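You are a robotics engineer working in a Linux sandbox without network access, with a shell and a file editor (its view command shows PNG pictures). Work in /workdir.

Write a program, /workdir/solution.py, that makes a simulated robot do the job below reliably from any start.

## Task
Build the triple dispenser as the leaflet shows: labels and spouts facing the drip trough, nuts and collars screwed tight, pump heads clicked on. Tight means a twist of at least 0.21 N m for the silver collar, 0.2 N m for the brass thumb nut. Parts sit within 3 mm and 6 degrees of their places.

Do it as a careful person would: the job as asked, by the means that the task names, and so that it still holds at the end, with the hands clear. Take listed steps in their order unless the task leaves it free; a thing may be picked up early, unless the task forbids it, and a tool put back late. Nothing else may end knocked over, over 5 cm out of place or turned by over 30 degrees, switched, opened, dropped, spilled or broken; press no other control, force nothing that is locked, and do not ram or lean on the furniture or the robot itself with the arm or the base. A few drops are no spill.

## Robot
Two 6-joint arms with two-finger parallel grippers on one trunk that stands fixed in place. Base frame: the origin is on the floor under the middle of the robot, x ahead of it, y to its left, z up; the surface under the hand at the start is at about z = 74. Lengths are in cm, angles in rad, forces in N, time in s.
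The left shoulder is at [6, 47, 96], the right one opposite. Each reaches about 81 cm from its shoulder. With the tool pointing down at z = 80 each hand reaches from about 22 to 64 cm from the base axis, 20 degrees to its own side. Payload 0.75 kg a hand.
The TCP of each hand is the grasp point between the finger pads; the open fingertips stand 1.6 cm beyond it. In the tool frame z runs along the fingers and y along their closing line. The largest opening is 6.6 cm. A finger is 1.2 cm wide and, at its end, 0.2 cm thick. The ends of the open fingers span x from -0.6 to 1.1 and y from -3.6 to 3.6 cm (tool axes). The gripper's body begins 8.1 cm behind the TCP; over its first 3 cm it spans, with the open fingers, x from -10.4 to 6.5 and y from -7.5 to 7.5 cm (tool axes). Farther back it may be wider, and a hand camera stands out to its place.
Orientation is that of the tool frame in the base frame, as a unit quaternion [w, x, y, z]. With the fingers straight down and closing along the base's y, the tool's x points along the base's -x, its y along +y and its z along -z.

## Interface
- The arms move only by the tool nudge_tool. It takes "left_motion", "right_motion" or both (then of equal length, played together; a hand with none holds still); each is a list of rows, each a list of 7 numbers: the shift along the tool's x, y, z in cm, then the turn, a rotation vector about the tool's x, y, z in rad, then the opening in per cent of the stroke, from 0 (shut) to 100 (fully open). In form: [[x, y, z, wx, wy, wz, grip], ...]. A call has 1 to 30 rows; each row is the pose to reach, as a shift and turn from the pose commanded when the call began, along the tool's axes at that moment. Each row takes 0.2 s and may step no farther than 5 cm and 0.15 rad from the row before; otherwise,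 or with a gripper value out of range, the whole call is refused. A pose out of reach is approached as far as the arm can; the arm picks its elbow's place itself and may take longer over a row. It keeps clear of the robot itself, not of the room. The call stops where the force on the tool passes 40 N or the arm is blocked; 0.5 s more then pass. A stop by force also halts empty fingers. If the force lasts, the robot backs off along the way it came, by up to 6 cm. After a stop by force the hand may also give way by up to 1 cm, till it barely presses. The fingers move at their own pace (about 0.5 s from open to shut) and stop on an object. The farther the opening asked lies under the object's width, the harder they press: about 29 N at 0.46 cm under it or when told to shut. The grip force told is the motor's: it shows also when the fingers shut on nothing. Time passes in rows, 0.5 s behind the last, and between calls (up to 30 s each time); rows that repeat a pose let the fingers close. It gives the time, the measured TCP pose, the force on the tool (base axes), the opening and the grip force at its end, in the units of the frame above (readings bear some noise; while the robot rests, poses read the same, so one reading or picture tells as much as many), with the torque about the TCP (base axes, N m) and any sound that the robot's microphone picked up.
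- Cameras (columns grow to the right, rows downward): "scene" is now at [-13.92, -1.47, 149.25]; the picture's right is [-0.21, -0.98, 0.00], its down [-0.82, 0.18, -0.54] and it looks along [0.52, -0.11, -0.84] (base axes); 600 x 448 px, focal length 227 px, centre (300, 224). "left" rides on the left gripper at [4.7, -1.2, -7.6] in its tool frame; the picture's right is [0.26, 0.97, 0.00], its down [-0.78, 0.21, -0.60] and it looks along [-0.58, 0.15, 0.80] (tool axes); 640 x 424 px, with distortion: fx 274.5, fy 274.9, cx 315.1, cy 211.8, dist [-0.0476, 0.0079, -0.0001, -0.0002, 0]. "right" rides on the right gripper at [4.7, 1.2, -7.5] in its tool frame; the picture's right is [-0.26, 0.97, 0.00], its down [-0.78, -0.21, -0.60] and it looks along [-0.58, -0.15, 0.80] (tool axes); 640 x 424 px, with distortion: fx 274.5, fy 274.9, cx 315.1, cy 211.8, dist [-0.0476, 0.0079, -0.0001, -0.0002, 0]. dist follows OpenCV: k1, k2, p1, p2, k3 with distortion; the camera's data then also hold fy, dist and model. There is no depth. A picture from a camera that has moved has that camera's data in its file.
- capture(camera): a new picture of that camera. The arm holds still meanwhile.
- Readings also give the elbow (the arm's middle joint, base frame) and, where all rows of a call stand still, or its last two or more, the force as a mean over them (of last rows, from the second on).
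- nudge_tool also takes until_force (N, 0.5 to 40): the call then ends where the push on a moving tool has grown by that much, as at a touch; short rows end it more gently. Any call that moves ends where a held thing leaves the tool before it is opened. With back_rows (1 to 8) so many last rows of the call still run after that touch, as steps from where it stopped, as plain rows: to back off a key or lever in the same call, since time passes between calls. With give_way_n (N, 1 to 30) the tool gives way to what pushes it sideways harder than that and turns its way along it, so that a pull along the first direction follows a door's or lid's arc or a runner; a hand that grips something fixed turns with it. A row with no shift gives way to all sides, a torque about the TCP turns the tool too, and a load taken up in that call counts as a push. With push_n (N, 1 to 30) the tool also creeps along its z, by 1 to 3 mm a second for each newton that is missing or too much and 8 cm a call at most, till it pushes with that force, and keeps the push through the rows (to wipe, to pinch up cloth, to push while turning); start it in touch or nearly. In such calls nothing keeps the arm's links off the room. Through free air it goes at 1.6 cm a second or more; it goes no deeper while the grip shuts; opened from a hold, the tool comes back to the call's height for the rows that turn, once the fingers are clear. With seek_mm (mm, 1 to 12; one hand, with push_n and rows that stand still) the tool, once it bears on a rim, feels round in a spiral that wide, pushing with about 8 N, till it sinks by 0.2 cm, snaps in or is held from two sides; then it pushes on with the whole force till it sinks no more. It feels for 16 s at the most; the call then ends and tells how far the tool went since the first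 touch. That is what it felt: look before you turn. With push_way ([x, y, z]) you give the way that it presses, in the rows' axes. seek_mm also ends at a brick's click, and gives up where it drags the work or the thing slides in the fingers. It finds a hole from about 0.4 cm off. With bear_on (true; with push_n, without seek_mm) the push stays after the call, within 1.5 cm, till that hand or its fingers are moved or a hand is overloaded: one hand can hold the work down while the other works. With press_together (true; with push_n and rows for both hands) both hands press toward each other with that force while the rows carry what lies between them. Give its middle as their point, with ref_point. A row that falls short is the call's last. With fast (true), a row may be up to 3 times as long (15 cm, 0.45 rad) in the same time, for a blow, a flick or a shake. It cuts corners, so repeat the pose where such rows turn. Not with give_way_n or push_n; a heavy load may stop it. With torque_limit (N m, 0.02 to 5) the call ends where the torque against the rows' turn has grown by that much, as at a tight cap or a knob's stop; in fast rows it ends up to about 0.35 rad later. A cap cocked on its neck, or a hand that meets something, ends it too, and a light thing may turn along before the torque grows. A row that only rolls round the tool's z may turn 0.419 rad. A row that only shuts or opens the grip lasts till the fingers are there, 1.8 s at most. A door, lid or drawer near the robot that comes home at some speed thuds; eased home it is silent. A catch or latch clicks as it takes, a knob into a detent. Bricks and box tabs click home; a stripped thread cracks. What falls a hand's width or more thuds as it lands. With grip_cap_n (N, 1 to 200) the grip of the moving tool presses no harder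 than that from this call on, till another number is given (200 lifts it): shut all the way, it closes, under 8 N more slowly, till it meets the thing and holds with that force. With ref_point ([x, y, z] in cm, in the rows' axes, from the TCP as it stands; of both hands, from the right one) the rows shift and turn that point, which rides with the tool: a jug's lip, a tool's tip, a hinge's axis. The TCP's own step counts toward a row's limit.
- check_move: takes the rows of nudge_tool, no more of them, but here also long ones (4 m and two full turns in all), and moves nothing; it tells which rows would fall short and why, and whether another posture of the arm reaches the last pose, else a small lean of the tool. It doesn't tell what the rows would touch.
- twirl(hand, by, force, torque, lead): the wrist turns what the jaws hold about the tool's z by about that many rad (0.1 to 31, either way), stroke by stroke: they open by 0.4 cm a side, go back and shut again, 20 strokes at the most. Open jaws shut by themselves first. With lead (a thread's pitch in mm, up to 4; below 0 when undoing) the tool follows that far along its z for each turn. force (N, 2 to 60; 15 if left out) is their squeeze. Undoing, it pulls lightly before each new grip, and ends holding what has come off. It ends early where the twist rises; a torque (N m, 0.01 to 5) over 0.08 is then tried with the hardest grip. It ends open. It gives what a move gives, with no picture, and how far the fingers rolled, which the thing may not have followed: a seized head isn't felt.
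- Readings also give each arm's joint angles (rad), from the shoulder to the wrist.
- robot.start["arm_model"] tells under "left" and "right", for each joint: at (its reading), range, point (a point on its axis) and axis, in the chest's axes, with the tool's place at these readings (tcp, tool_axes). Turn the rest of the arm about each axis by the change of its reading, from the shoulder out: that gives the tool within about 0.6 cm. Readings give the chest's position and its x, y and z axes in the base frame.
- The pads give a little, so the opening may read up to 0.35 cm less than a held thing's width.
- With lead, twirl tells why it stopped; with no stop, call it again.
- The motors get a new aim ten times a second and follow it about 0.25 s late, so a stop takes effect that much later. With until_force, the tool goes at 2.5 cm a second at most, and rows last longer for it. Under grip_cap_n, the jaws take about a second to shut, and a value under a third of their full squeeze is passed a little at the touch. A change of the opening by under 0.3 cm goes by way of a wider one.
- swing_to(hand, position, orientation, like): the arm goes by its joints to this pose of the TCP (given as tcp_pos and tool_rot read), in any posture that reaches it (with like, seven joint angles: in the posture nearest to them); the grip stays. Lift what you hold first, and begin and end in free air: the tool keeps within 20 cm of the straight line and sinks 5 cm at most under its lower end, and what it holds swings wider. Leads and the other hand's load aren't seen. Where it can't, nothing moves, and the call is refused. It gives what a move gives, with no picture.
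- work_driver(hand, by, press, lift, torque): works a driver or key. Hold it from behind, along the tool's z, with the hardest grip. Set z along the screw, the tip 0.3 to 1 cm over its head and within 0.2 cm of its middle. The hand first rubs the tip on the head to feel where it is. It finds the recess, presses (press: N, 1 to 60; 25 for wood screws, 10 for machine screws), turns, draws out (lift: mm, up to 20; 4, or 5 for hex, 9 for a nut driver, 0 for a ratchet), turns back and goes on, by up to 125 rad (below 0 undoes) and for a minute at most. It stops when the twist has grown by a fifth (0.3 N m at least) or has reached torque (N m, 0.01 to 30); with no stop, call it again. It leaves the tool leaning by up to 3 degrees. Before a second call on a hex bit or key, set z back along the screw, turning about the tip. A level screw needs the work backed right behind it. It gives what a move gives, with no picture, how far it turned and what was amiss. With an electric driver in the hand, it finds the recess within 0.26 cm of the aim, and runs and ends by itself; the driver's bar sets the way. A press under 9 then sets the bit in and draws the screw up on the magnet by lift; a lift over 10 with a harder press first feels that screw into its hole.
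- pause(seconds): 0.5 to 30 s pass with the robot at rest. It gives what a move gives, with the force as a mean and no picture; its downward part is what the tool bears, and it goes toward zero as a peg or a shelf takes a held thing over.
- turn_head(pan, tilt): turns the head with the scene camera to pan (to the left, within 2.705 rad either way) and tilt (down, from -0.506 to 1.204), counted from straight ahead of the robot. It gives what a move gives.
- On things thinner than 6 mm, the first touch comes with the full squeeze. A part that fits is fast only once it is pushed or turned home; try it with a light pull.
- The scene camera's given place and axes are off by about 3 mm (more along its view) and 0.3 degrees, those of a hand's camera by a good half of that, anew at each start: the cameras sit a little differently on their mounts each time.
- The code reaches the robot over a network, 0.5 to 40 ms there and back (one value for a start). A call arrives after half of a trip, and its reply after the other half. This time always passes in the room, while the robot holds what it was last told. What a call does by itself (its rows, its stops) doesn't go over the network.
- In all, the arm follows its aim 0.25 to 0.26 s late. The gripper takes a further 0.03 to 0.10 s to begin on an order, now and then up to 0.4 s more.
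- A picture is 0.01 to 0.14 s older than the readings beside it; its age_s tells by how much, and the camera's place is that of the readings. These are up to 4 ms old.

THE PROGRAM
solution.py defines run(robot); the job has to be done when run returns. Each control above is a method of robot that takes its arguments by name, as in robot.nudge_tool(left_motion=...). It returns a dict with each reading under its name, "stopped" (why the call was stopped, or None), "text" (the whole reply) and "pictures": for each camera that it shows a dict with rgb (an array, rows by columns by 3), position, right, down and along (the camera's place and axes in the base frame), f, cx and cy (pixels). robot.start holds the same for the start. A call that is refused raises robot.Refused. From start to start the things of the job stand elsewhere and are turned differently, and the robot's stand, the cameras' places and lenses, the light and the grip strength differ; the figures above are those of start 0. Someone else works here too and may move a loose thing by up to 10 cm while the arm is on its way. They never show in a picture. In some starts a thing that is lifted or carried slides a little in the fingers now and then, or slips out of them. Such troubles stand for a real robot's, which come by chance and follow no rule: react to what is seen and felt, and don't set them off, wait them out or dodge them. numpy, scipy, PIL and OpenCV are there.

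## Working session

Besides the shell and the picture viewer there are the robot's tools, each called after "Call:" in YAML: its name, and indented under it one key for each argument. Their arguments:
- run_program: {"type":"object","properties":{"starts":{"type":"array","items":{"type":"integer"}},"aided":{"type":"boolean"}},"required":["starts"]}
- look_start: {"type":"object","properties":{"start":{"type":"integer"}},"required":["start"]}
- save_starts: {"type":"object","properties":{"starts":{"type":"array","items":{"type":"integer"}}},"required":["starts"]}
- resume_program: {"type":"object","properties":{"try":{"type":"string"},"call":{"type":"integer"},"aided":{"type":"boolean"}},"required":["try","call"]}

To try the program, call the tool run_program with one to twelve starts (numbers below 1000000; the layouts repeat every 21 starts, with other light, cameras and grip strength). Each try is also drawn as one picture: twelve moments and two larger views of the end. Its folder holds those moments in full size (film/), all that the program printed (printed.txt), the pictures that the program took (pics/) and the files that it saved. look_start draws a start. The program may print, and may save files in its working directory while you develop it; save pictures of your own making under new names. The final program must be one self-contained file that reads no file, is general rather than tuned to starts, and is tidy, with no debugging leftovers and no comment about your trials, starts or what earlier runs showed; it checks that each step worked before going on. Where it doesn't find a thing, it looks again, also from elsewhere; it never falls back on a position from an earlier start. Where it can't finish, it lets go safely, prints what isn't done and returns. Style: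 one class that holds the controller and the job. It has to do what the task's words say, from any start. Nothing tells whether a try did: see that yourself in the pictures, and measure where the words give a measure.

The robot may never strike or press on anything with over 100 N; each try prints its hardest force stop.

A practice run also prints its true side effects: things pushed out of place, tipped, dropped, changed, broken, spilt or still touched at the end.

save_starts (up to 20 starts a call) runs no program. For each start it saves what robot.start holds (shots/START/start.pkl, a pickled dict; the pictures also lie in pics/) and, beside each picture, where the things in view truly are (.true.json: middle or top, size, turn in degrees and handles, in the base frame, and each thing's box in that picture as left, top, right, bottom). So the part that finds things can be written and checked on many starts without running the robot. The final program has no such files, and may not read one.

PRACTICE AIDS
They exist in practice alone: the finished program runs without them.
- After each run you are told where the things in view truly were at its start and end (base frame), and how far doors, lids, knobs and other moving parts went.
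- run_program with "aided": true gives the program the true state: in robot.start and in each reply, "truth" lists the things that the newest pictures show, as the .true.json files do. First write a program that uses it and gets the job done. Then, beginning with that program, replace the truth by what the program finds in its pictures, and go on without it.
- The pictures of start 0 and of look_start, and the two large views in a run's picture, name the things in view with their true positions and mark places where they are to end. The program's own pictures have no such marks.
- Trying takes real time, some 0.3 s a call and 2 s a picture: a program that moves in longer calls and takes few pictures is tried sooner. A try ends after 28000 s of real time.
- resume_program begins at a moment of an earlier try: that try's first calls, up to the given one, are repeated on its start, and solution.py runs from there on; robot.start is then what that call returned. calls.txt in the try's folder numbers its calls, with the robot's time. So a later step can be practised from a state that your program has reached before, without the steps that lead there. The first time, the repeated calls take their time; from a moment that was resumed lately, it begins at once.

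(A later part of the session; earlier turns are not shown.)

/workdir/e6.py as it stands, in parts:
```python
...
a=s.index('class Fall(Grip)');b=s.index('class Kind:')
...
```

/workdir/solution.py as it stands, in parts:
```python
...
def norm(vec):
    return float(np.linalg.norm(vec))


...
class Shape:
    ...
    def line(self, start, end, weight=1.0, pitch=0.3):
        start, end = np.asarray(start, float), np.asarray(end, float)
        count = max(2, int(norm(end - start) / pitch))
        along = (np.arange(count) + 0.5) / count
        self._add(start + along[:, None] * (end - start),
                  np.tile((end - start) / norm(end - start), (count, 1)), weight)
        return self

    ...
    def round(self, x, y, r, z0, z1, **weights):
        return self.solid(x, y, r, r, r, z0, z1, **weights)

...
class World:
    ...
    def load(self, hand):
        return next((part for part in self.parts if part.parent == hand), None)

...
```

View /workdir/runs/031_start136/film.png

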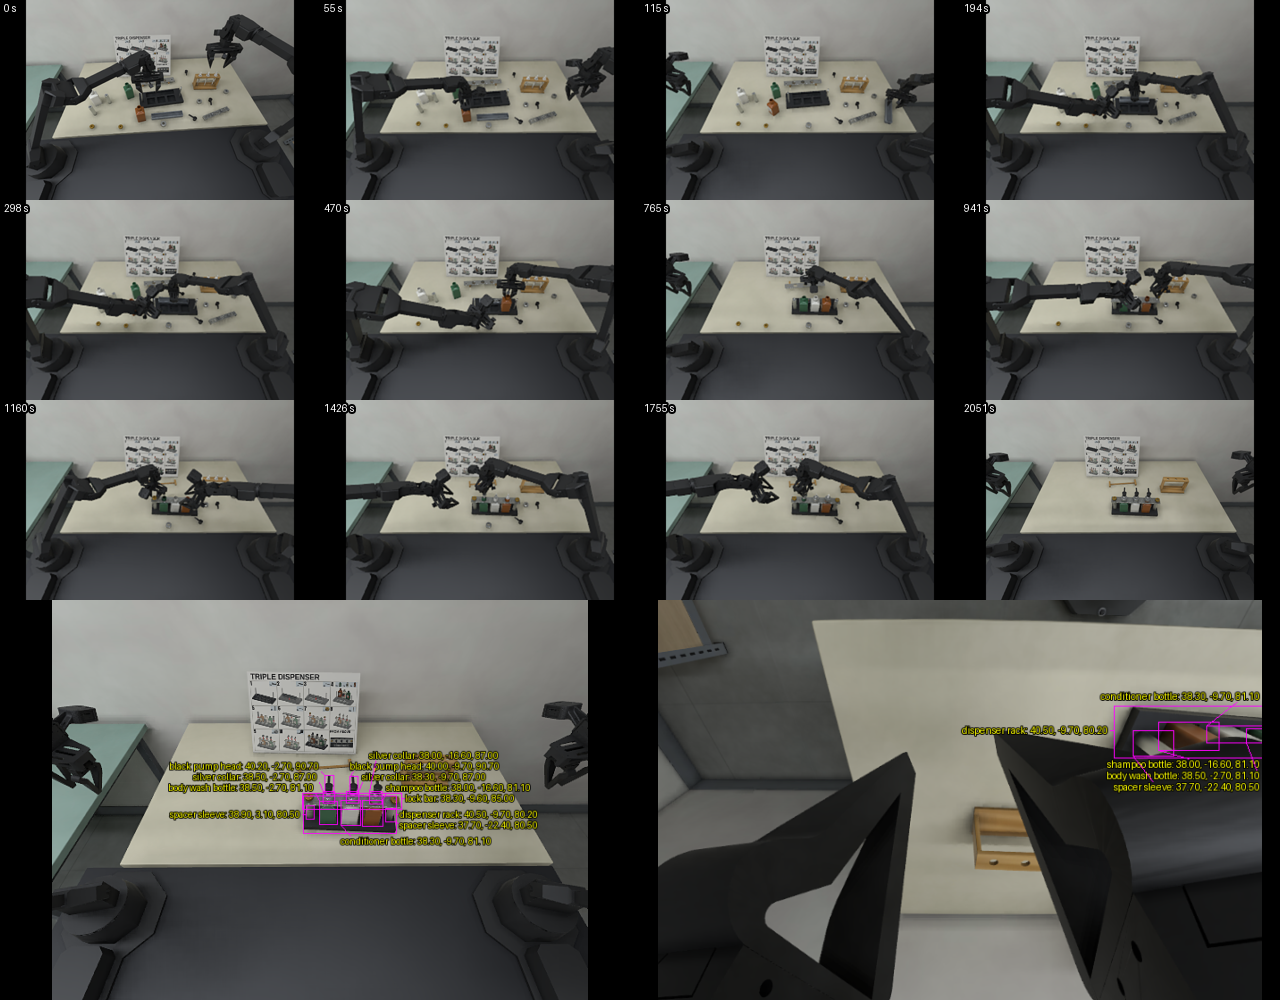

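```bash
cd /workdir && grep -n "^TIGHT" solution.py; cat runs/031_start127/pics/989_left.json | head -c 600; echo; cat > t114.py <<'E'
import glob,json,os,cv2,numpy as np
R={127:(37.8,-7.7),128:(38,-9.2),129:(38.9,-9.9),130:(38.1,-9),131:(37.2,-9.5),132:(38.6,-9.8),133:(36.9,-8.9),134:(38,-9.6),135:(37.5,-8.2),136:(38.3,-9.6)}
tiles=[]
for n,(x,y) in R.items():
    fs=sorted(glob.glob(f'runs/031_start{n}/pics/*.png'),key=lambda f:int(os.path.basename(f).split('_')[0]))
    end=cv2.imread(sorted(glob.glob(f'runs/031_start{n}/film/*'))[-1])
    f=fs[-1];im=cv2.imread(f);im=cv2.resize(im,(604,400))
    cv2.putText(im,f'{n} {os.path.basename(f)}',(5,20),0,0.7,(0,0,255),2)
    tiles.append(np.hstack([im,cv2.resize(end[130:270,280:420],(400,400),interpolation=cv2.INTER_CUBIC)]))
cv2.imwrite('v/a.png',np.vstack([np.hstack(tiles[i:i+2]) for i in range(0,10,2)]))
E
rm -f v/a.png; python3 t114.py
```

```text
{"position": [22.2, 13.75, 101.23], "right": [0.7676, 0.6224, -0.1531], "down": [0.2002, -0.006, 0.9797], "along": [0.6088, -0.7826, -0.1292], "f": 274.5, "cx": 315.1, "cy": 211.8, "fy": 274.9, "dist": [-0.0476, 0.0079, -0.0001, -0.0002, 0], "model": "radial", "age_s": 0.024}
```

View /workdir/v/a.png

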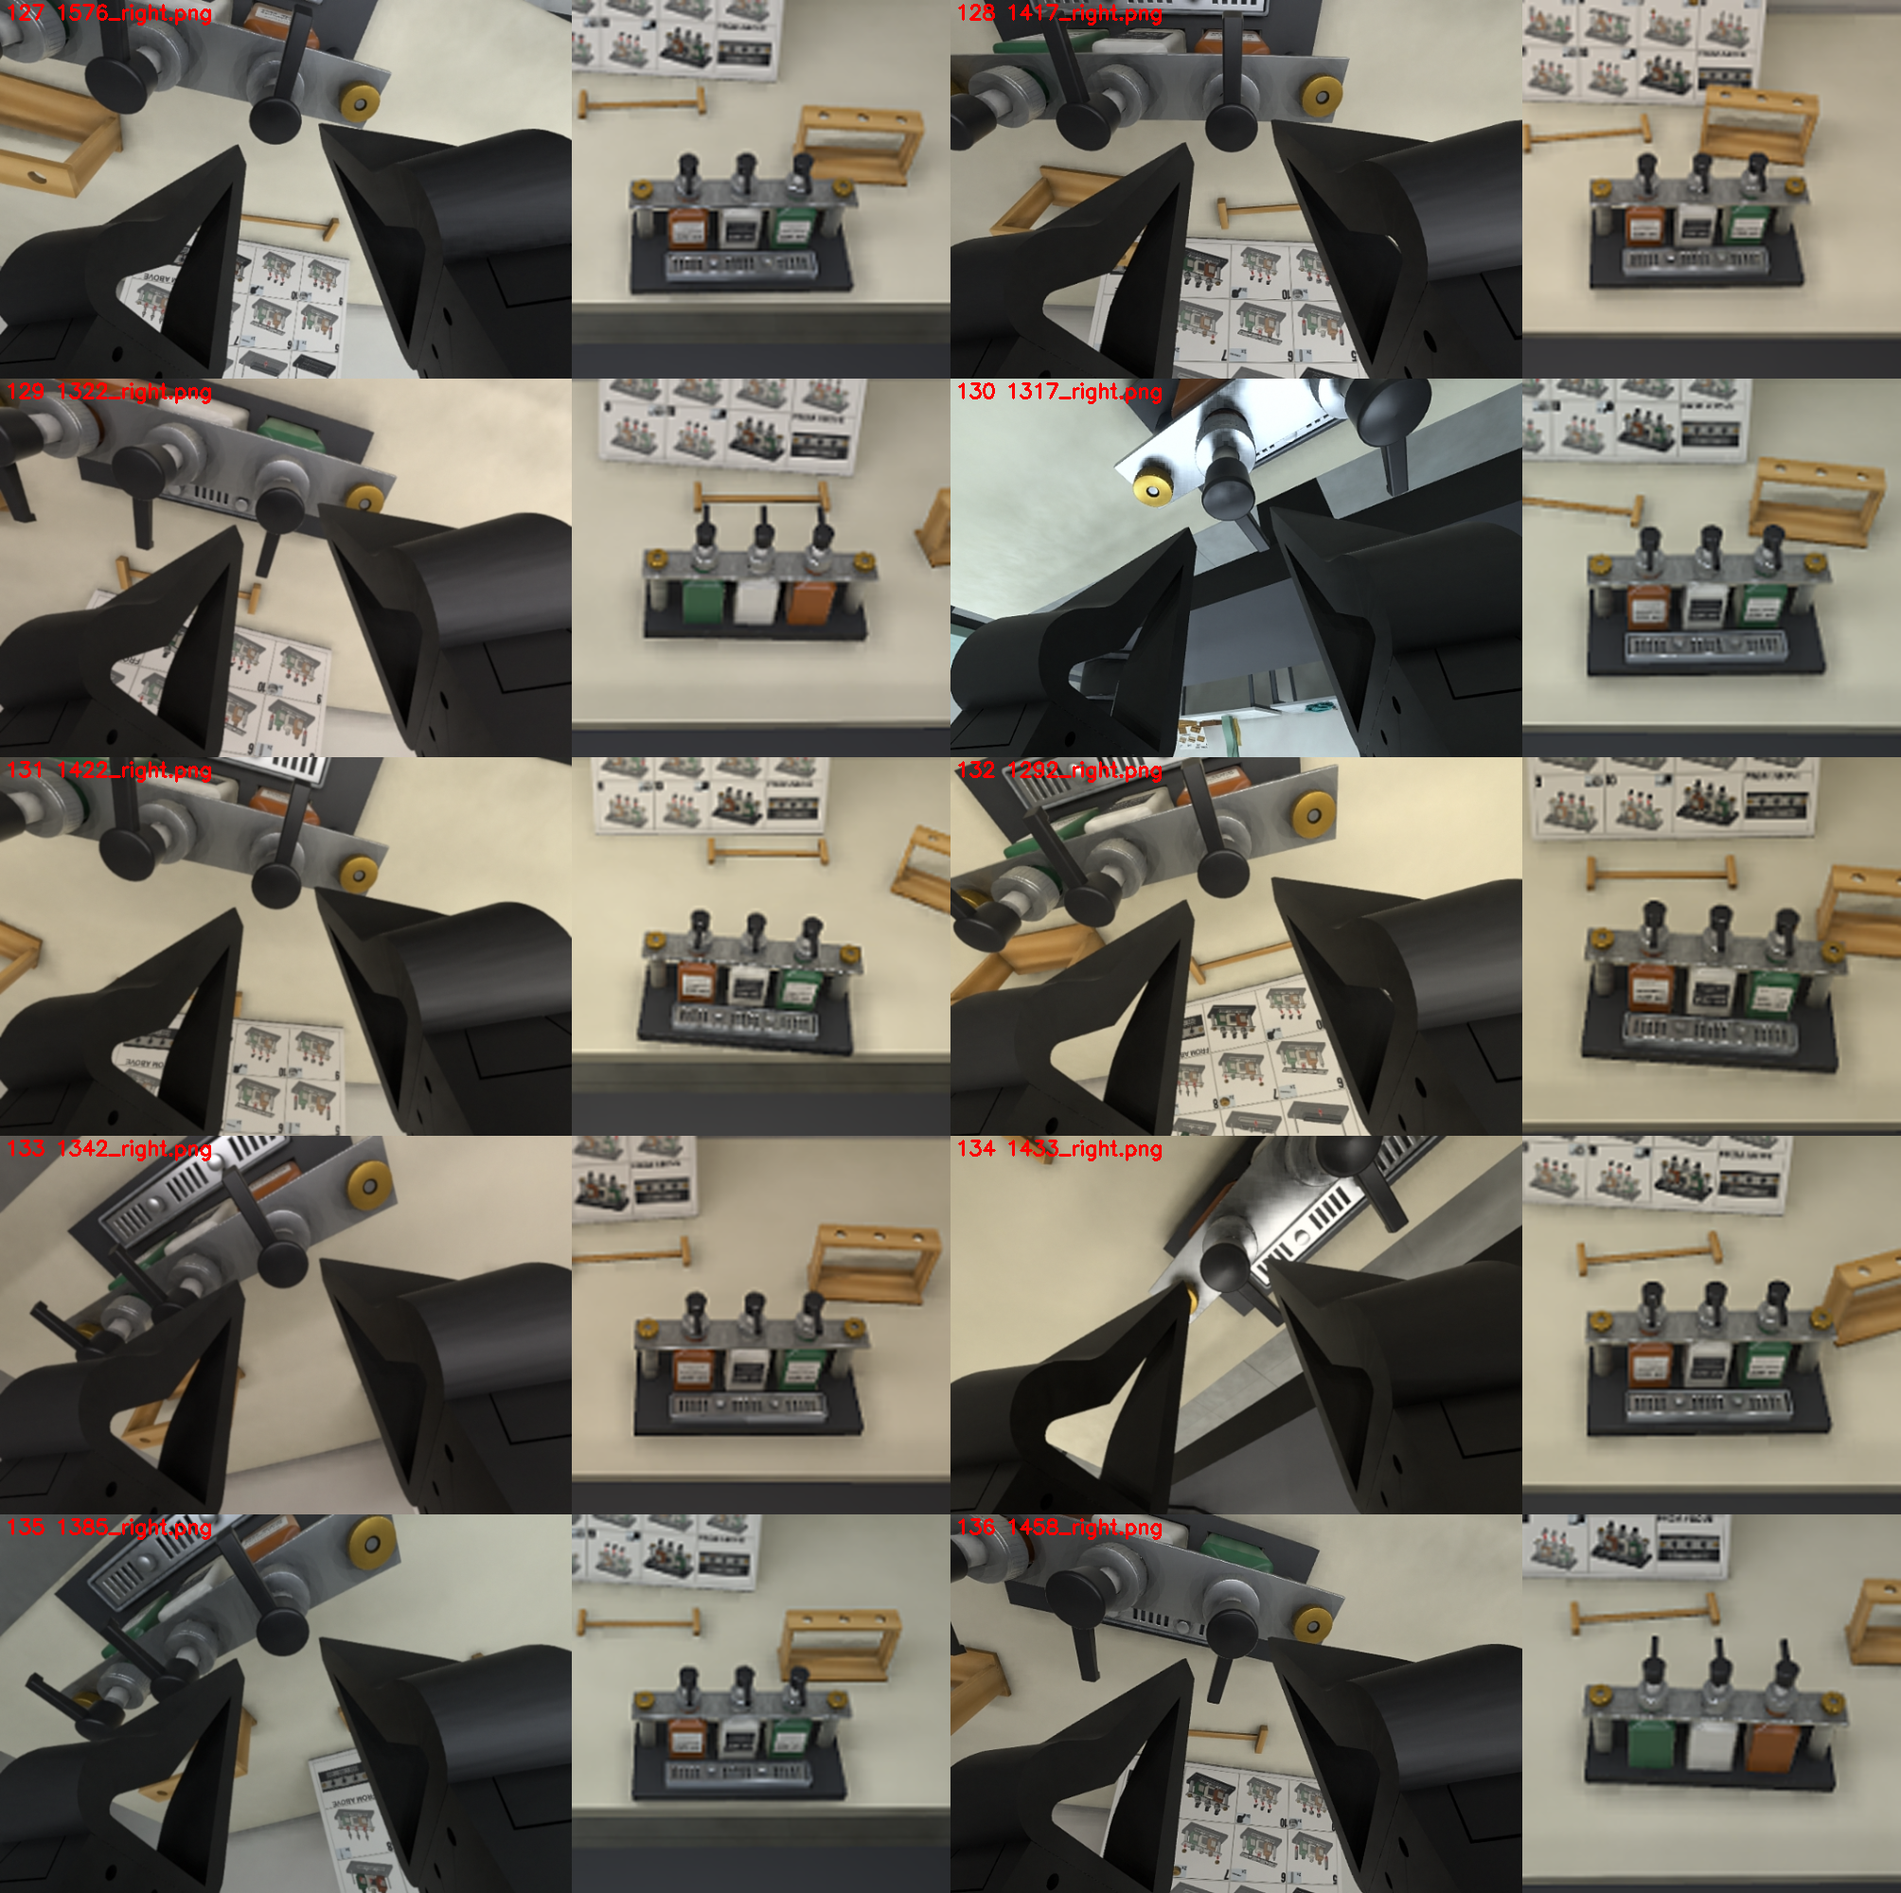

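```bash
cd /workdir; grep -n "TIGHT" solution.py | cut -c1-200; grep -n "#" solution.py | grep -v -- "-----" | cut -c1-170; sed -n '/    def sits_wrong(/,/    def fetch/p' src/k_hand.py; cat > t115.py <<'E'
import glob,json,os,cv2,numpy as np
# unlisted head: pump axis x,y and rack yaw
R={127:(37.7,-0.6,-89),128:(37.8,-2.1,-89),129:(38.7,-9.9,88),130:(38.1,-8.9,-89),131:(37.7,-2.6,-95),132:(39.1,-2.8,-94),133:(36.9,-1.8,-90),134:(38.1,-16.6,-89),135:(37.4,-15.1,-90),136:(38,-16.6,87)}
tiles=[]
for n,(x,y,yaw) in R.items():
    fs=sorted(glob.glob(f'runs/031_start{n}/pics/*.json'),key=lambda f:int(os.path.basename(f).split('_')[0]))
    a=np.radians(yaw);u=np.array([np.cos(a),np.sin(a),0]);v=np.array([np.sin(a),-np.cos(a),0]);c=np.array([x,y,91.4])
    for f in fs[::-1]:
        J=json.load(open(f));p=np.array(J['position']);d=c-p;d/=np.linalg.norm(d)
        if 'scene' not in f and d@J['along']>0.93 and d[2]<-0.6 and 10<np.linalg.norm(c-p)<22: break
    g=np.linspace(-7,7,420);G=c+g[None,:,None]*u+g[:,None,None]*v
    Rm=np.array([J['right'],J['down'],J['along']]);K=np.array([[J['f'],0,J['cx']],[0,J['fy'],J['cy']],[0,0,1]])
    px=cv2.projectPoints((G.reshape(-1,3)-p)@Rm.T,np.zeros(3),np.zeros(3),K,np.array(J['dist']))[0].reshape(420,420,2).astype(np.float32)
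    im=cv2.remap(cv2.imread(f[:-5]+'.png'),px,None,cv2.INTER_CUBIC);im=(255*(im/255.)**0.6).astype(np.uint8)
    L=cv2.createLineSegmentDetector().detect(cv2.cvtColor(im,cv2.COLOR_BGR2GRAY))[0].reshape(-1,4);sp,br=[],[]
    for x0,y0,x1,y1 in L:
        ln=np.hypot(x1-x0,y1-y0);an=(np.degrees(np.arctan2(y1-y0,x1-x0))+45)%180-45;mx,my=(x0+x1)/2,(y0+y1)/2
        if abs(an-90)<14 and ln>35 and abs(mx-210)<55 and 240<my<360: sp.append((an-90,ln));cv2.line(im,(int(x0),int(y0)),(int(x1),int(y1)),(0,0,255),1)
        if abs(an)<9 and ln>45: br.append((an,ln));cv2.line(im,(int(x0),int(y0)),(int(x1),int(y1)),(0,255,0),1)
    m=lambda s:np.average([q[0] for q in s],weights=[q[1]**2 for q in s]) if s else np.nan
    print(n,os.path.basename(f),'spout',[round(float(q[0]),1) for q in sp],'bar',[round(float(q[0]),1) for q in br],'diff %.1f'%(m(sp)-m(br)))
    cv2.putText(im,str(n),(5,20),0,0.7,(0,0,255),2);tiles.append(im)
cv2.imwrite('v/a.png',np.vstack([np.hstack(tiles[i:i+5]) for i in (0,5)]))
E
rm -f v/a.png; timeout 120 python3 t115.py
```

```text
1649:TOUCH, ROLL, TIGHT = 4.5, 2.75, (0.27, 0.22)
2569:                tight = any(self.stroke(hand, part, seat, 0.7, 200, 0.05, limit) for limit in TIGHT)
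242:# The rack's frame has x along the row of bottles and the trough on its -y side.
2097:            # A long thing that has been moved along itself still matches much of its old outline.
2133:                    # A find counts less where the part was missed before, and among the rack's edges if it has a rival.
2234:                # A steep bar would clamp whatever stands in one of its holes.
    def sits_wrong(self, part, seat):
        """Whether the last view shows a head turned aside, or a part stuck above the floor of its pocket."""
        world = self.world
        if seat.clicks:
            return abs(wrap(yaw_of(world.place(part)) - yaw_of(world.place(self.rack)))) > 0.065
        if part.name not in ("trough", "grid") + BOTTLES:
            return False
        with world.on_trial():
            world.loosen(part, (0.1, 0.1, 0.25, 0.005, 0.025, 0), world.place(part))
            world.observe(self.view, world.parts, [(part, world.probe(self.view, part)[1])])
            height = self.height(part, seat)
        return height > (0.3 if part.name in BOTTLES else 0.18)

    def fetch(self, part, seat):
127 1576_right.json spout [2.7, 3.4, 3.0] bar [-1.2, 2.8, 4.3, 3.2, 2.7, 2.8, 3.4, 2.8] diff 1.3
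128 1417_right.json spout [-1.1, -1.2, -1.0] bar [-3.2, -2.5, 6.2, -0.1, 0.6, -0.9, -0.9, -0.9, -0.3, -5.7, -0.6, 1.5, -0.2, 0.1, -1.0, -5.7, -0.5, 0.9, -5.8, 0.1, -0.6] diff 0.3
129 1282_right.json spout [5.8] bar [6.2, 4.7, 4.3, 5.4, 5.4, 5.4, 5.1, 5.2, -0.1, 5.7] diff 1.2
130 1268_right.json spout [-0.1, -0.2, -0.3, -0.1] bar [1.8, 1.9, 1.8, 1.7, 0.2, 3.5, 2.5, 2.2, 1.8, 1.8, 1.9, 1.8, 2.1, 1.9, 1.3, 2.2, -0.2, 1.8, 1.4, 1.5] diff -2.0
131 1422_right.json spout [-4.9, -5.3, -4.8, -5.3] bar [-8.0, -6.1, -6.8, -6.3, -5.8, -6.5, -5.9, -7.4, -5.8, -5.7] diff 1.8
132 1292_right.json spout [-4.6, -4.4, -4.9] bar [8.4, -4.8, -4.3, -3.8, -7.3, -3.9, -3.0, -3.2, -4.2, -5.1, -4.2, -4.9, -4.1, -3.3, -3.9] diff -1.4
133 1342_right.json spout [-5.3, -4.7, -5.8] bar [-3.9, -4.1, -6.3, -3.5, -3.9, -3.7, -3.7, -5.8, -3.8, -2.9, -3.8, -4.5, -4.2, -2.9, -6.6, -4.2, -3.7, -3.9, 5.2, -4.1, -3.8] diff -1.4
134 1389_right.json spout [] bar [3.9, 4.8, 3.9, 3.8, 1.8, 3.6, 4.8, 4.0, -8.1, -2.0, 8.0, 3.3, 4.2, 2.9] diff nan
135 1351_right.json spout [4.3, 0.4, 4.4, 4.1] bar [1.7, -0.2, 1.6, 1.5, -8.4, 1.9, 2.0, 2.4, -8.6, 1.7, 1.7, 2.6, 3.0, 2.5, 2.0] diff 2.8
136 1376_right.json spout [0.1, -0.9] bar [-4.7, -1.9, -1.4, -1.8, -2.3, -2.3, -2.4, -2.3, -2.4, -2.0, -2.6, -1.7, -1.4, -2.1, -1.9, -5.0, -1.2, -2.2, -2.3, -1.6, -2.3, -2.0, -8.2, 0.0, 1.6, -5.0, -2.4, -3.1] diff 1.7
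```

View /workdir/v/a.png

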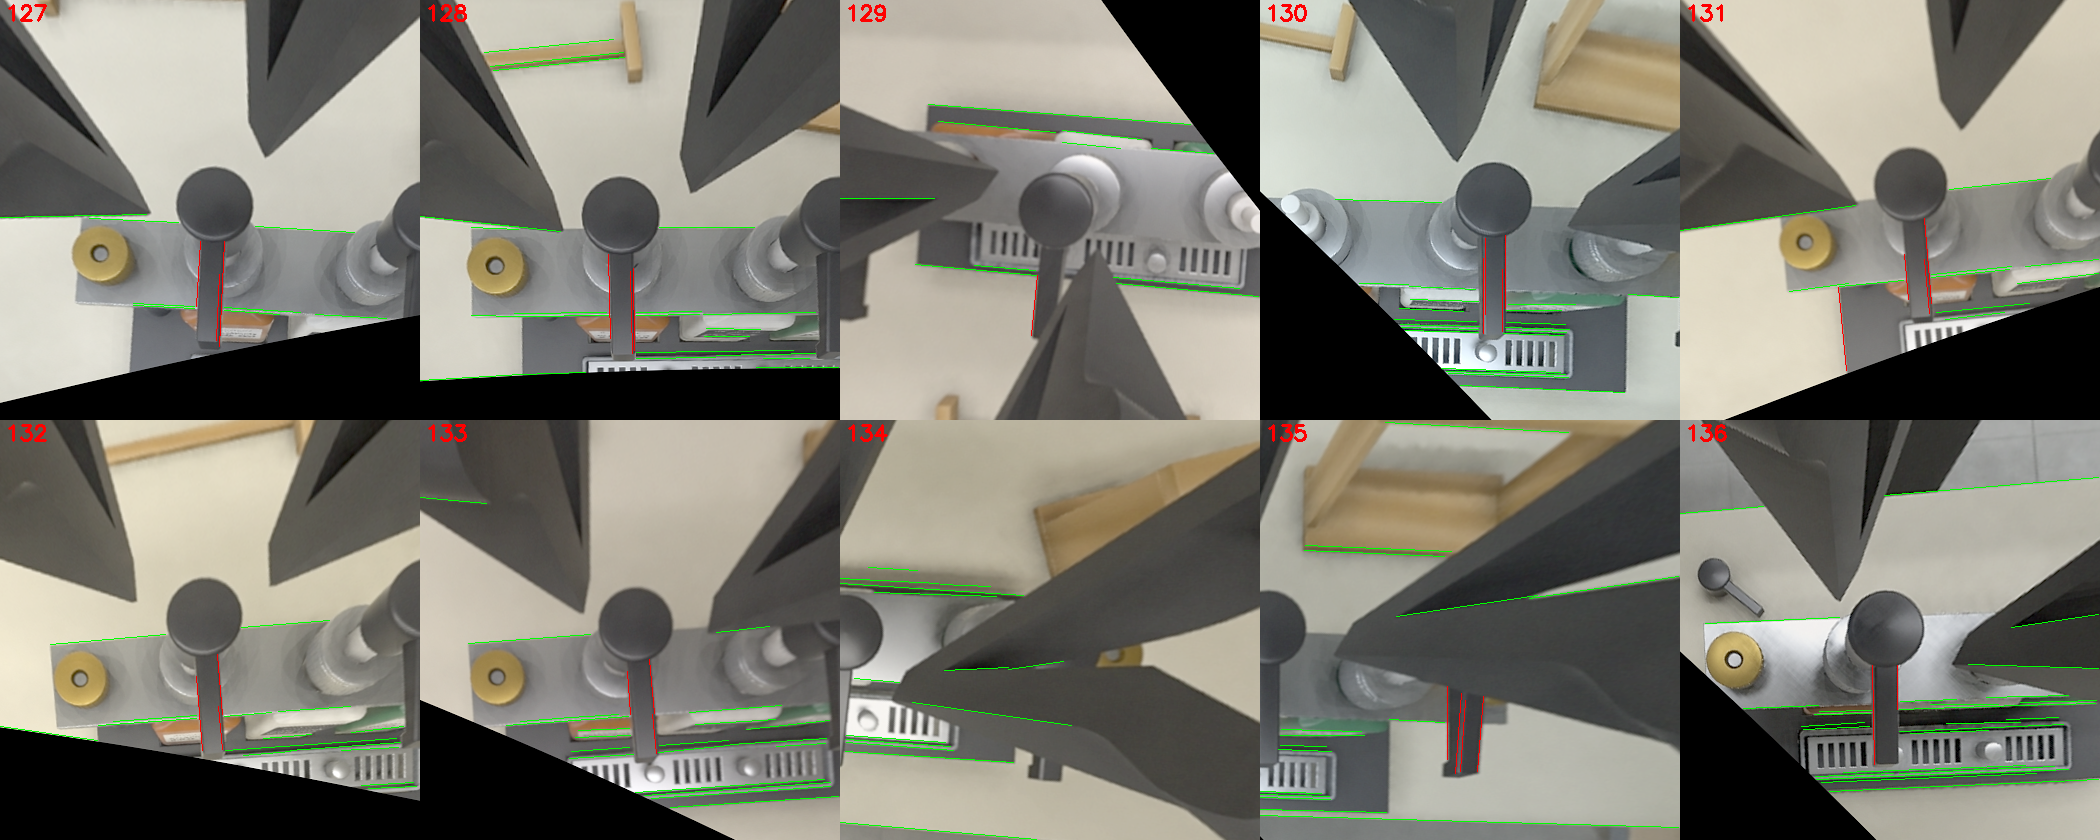

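```bash
cd /workdir && sed -e "s/^tiles=\[\]/tiles=[];R={134:R[134]}/" -e "s/d@J\['along'\]>0.93/d@J['along']>0.93 and abs(d@J['right'])<0.15/" -e "s/^cv2.imwrite.*/cv2.imwrite('v\/a.png',tiles[0])/" t115.py > t116.py; rm -f v/a.png; timeout 60 python3 t116.py; cmp solution.py runs/031_start127/solution.py && echo same
```

```text
134 1357_right.json spout [3.7, 3.4] bar [3.9, -3.8, 3.9, 5.1, 3.9, 3.9, 3.8, 3.9, 3.9, 3.6, 3.9, 3.9, 3.8, -2.6, 3.9, -2.3, 4.0] diff 1.1
same
```

View /workdir/v/a.png

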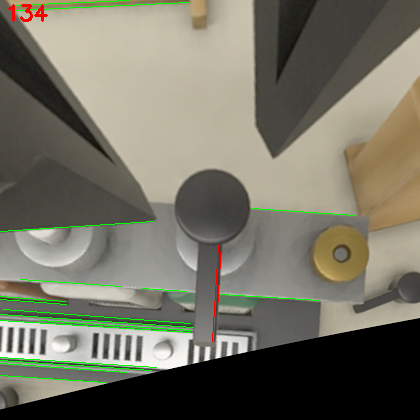

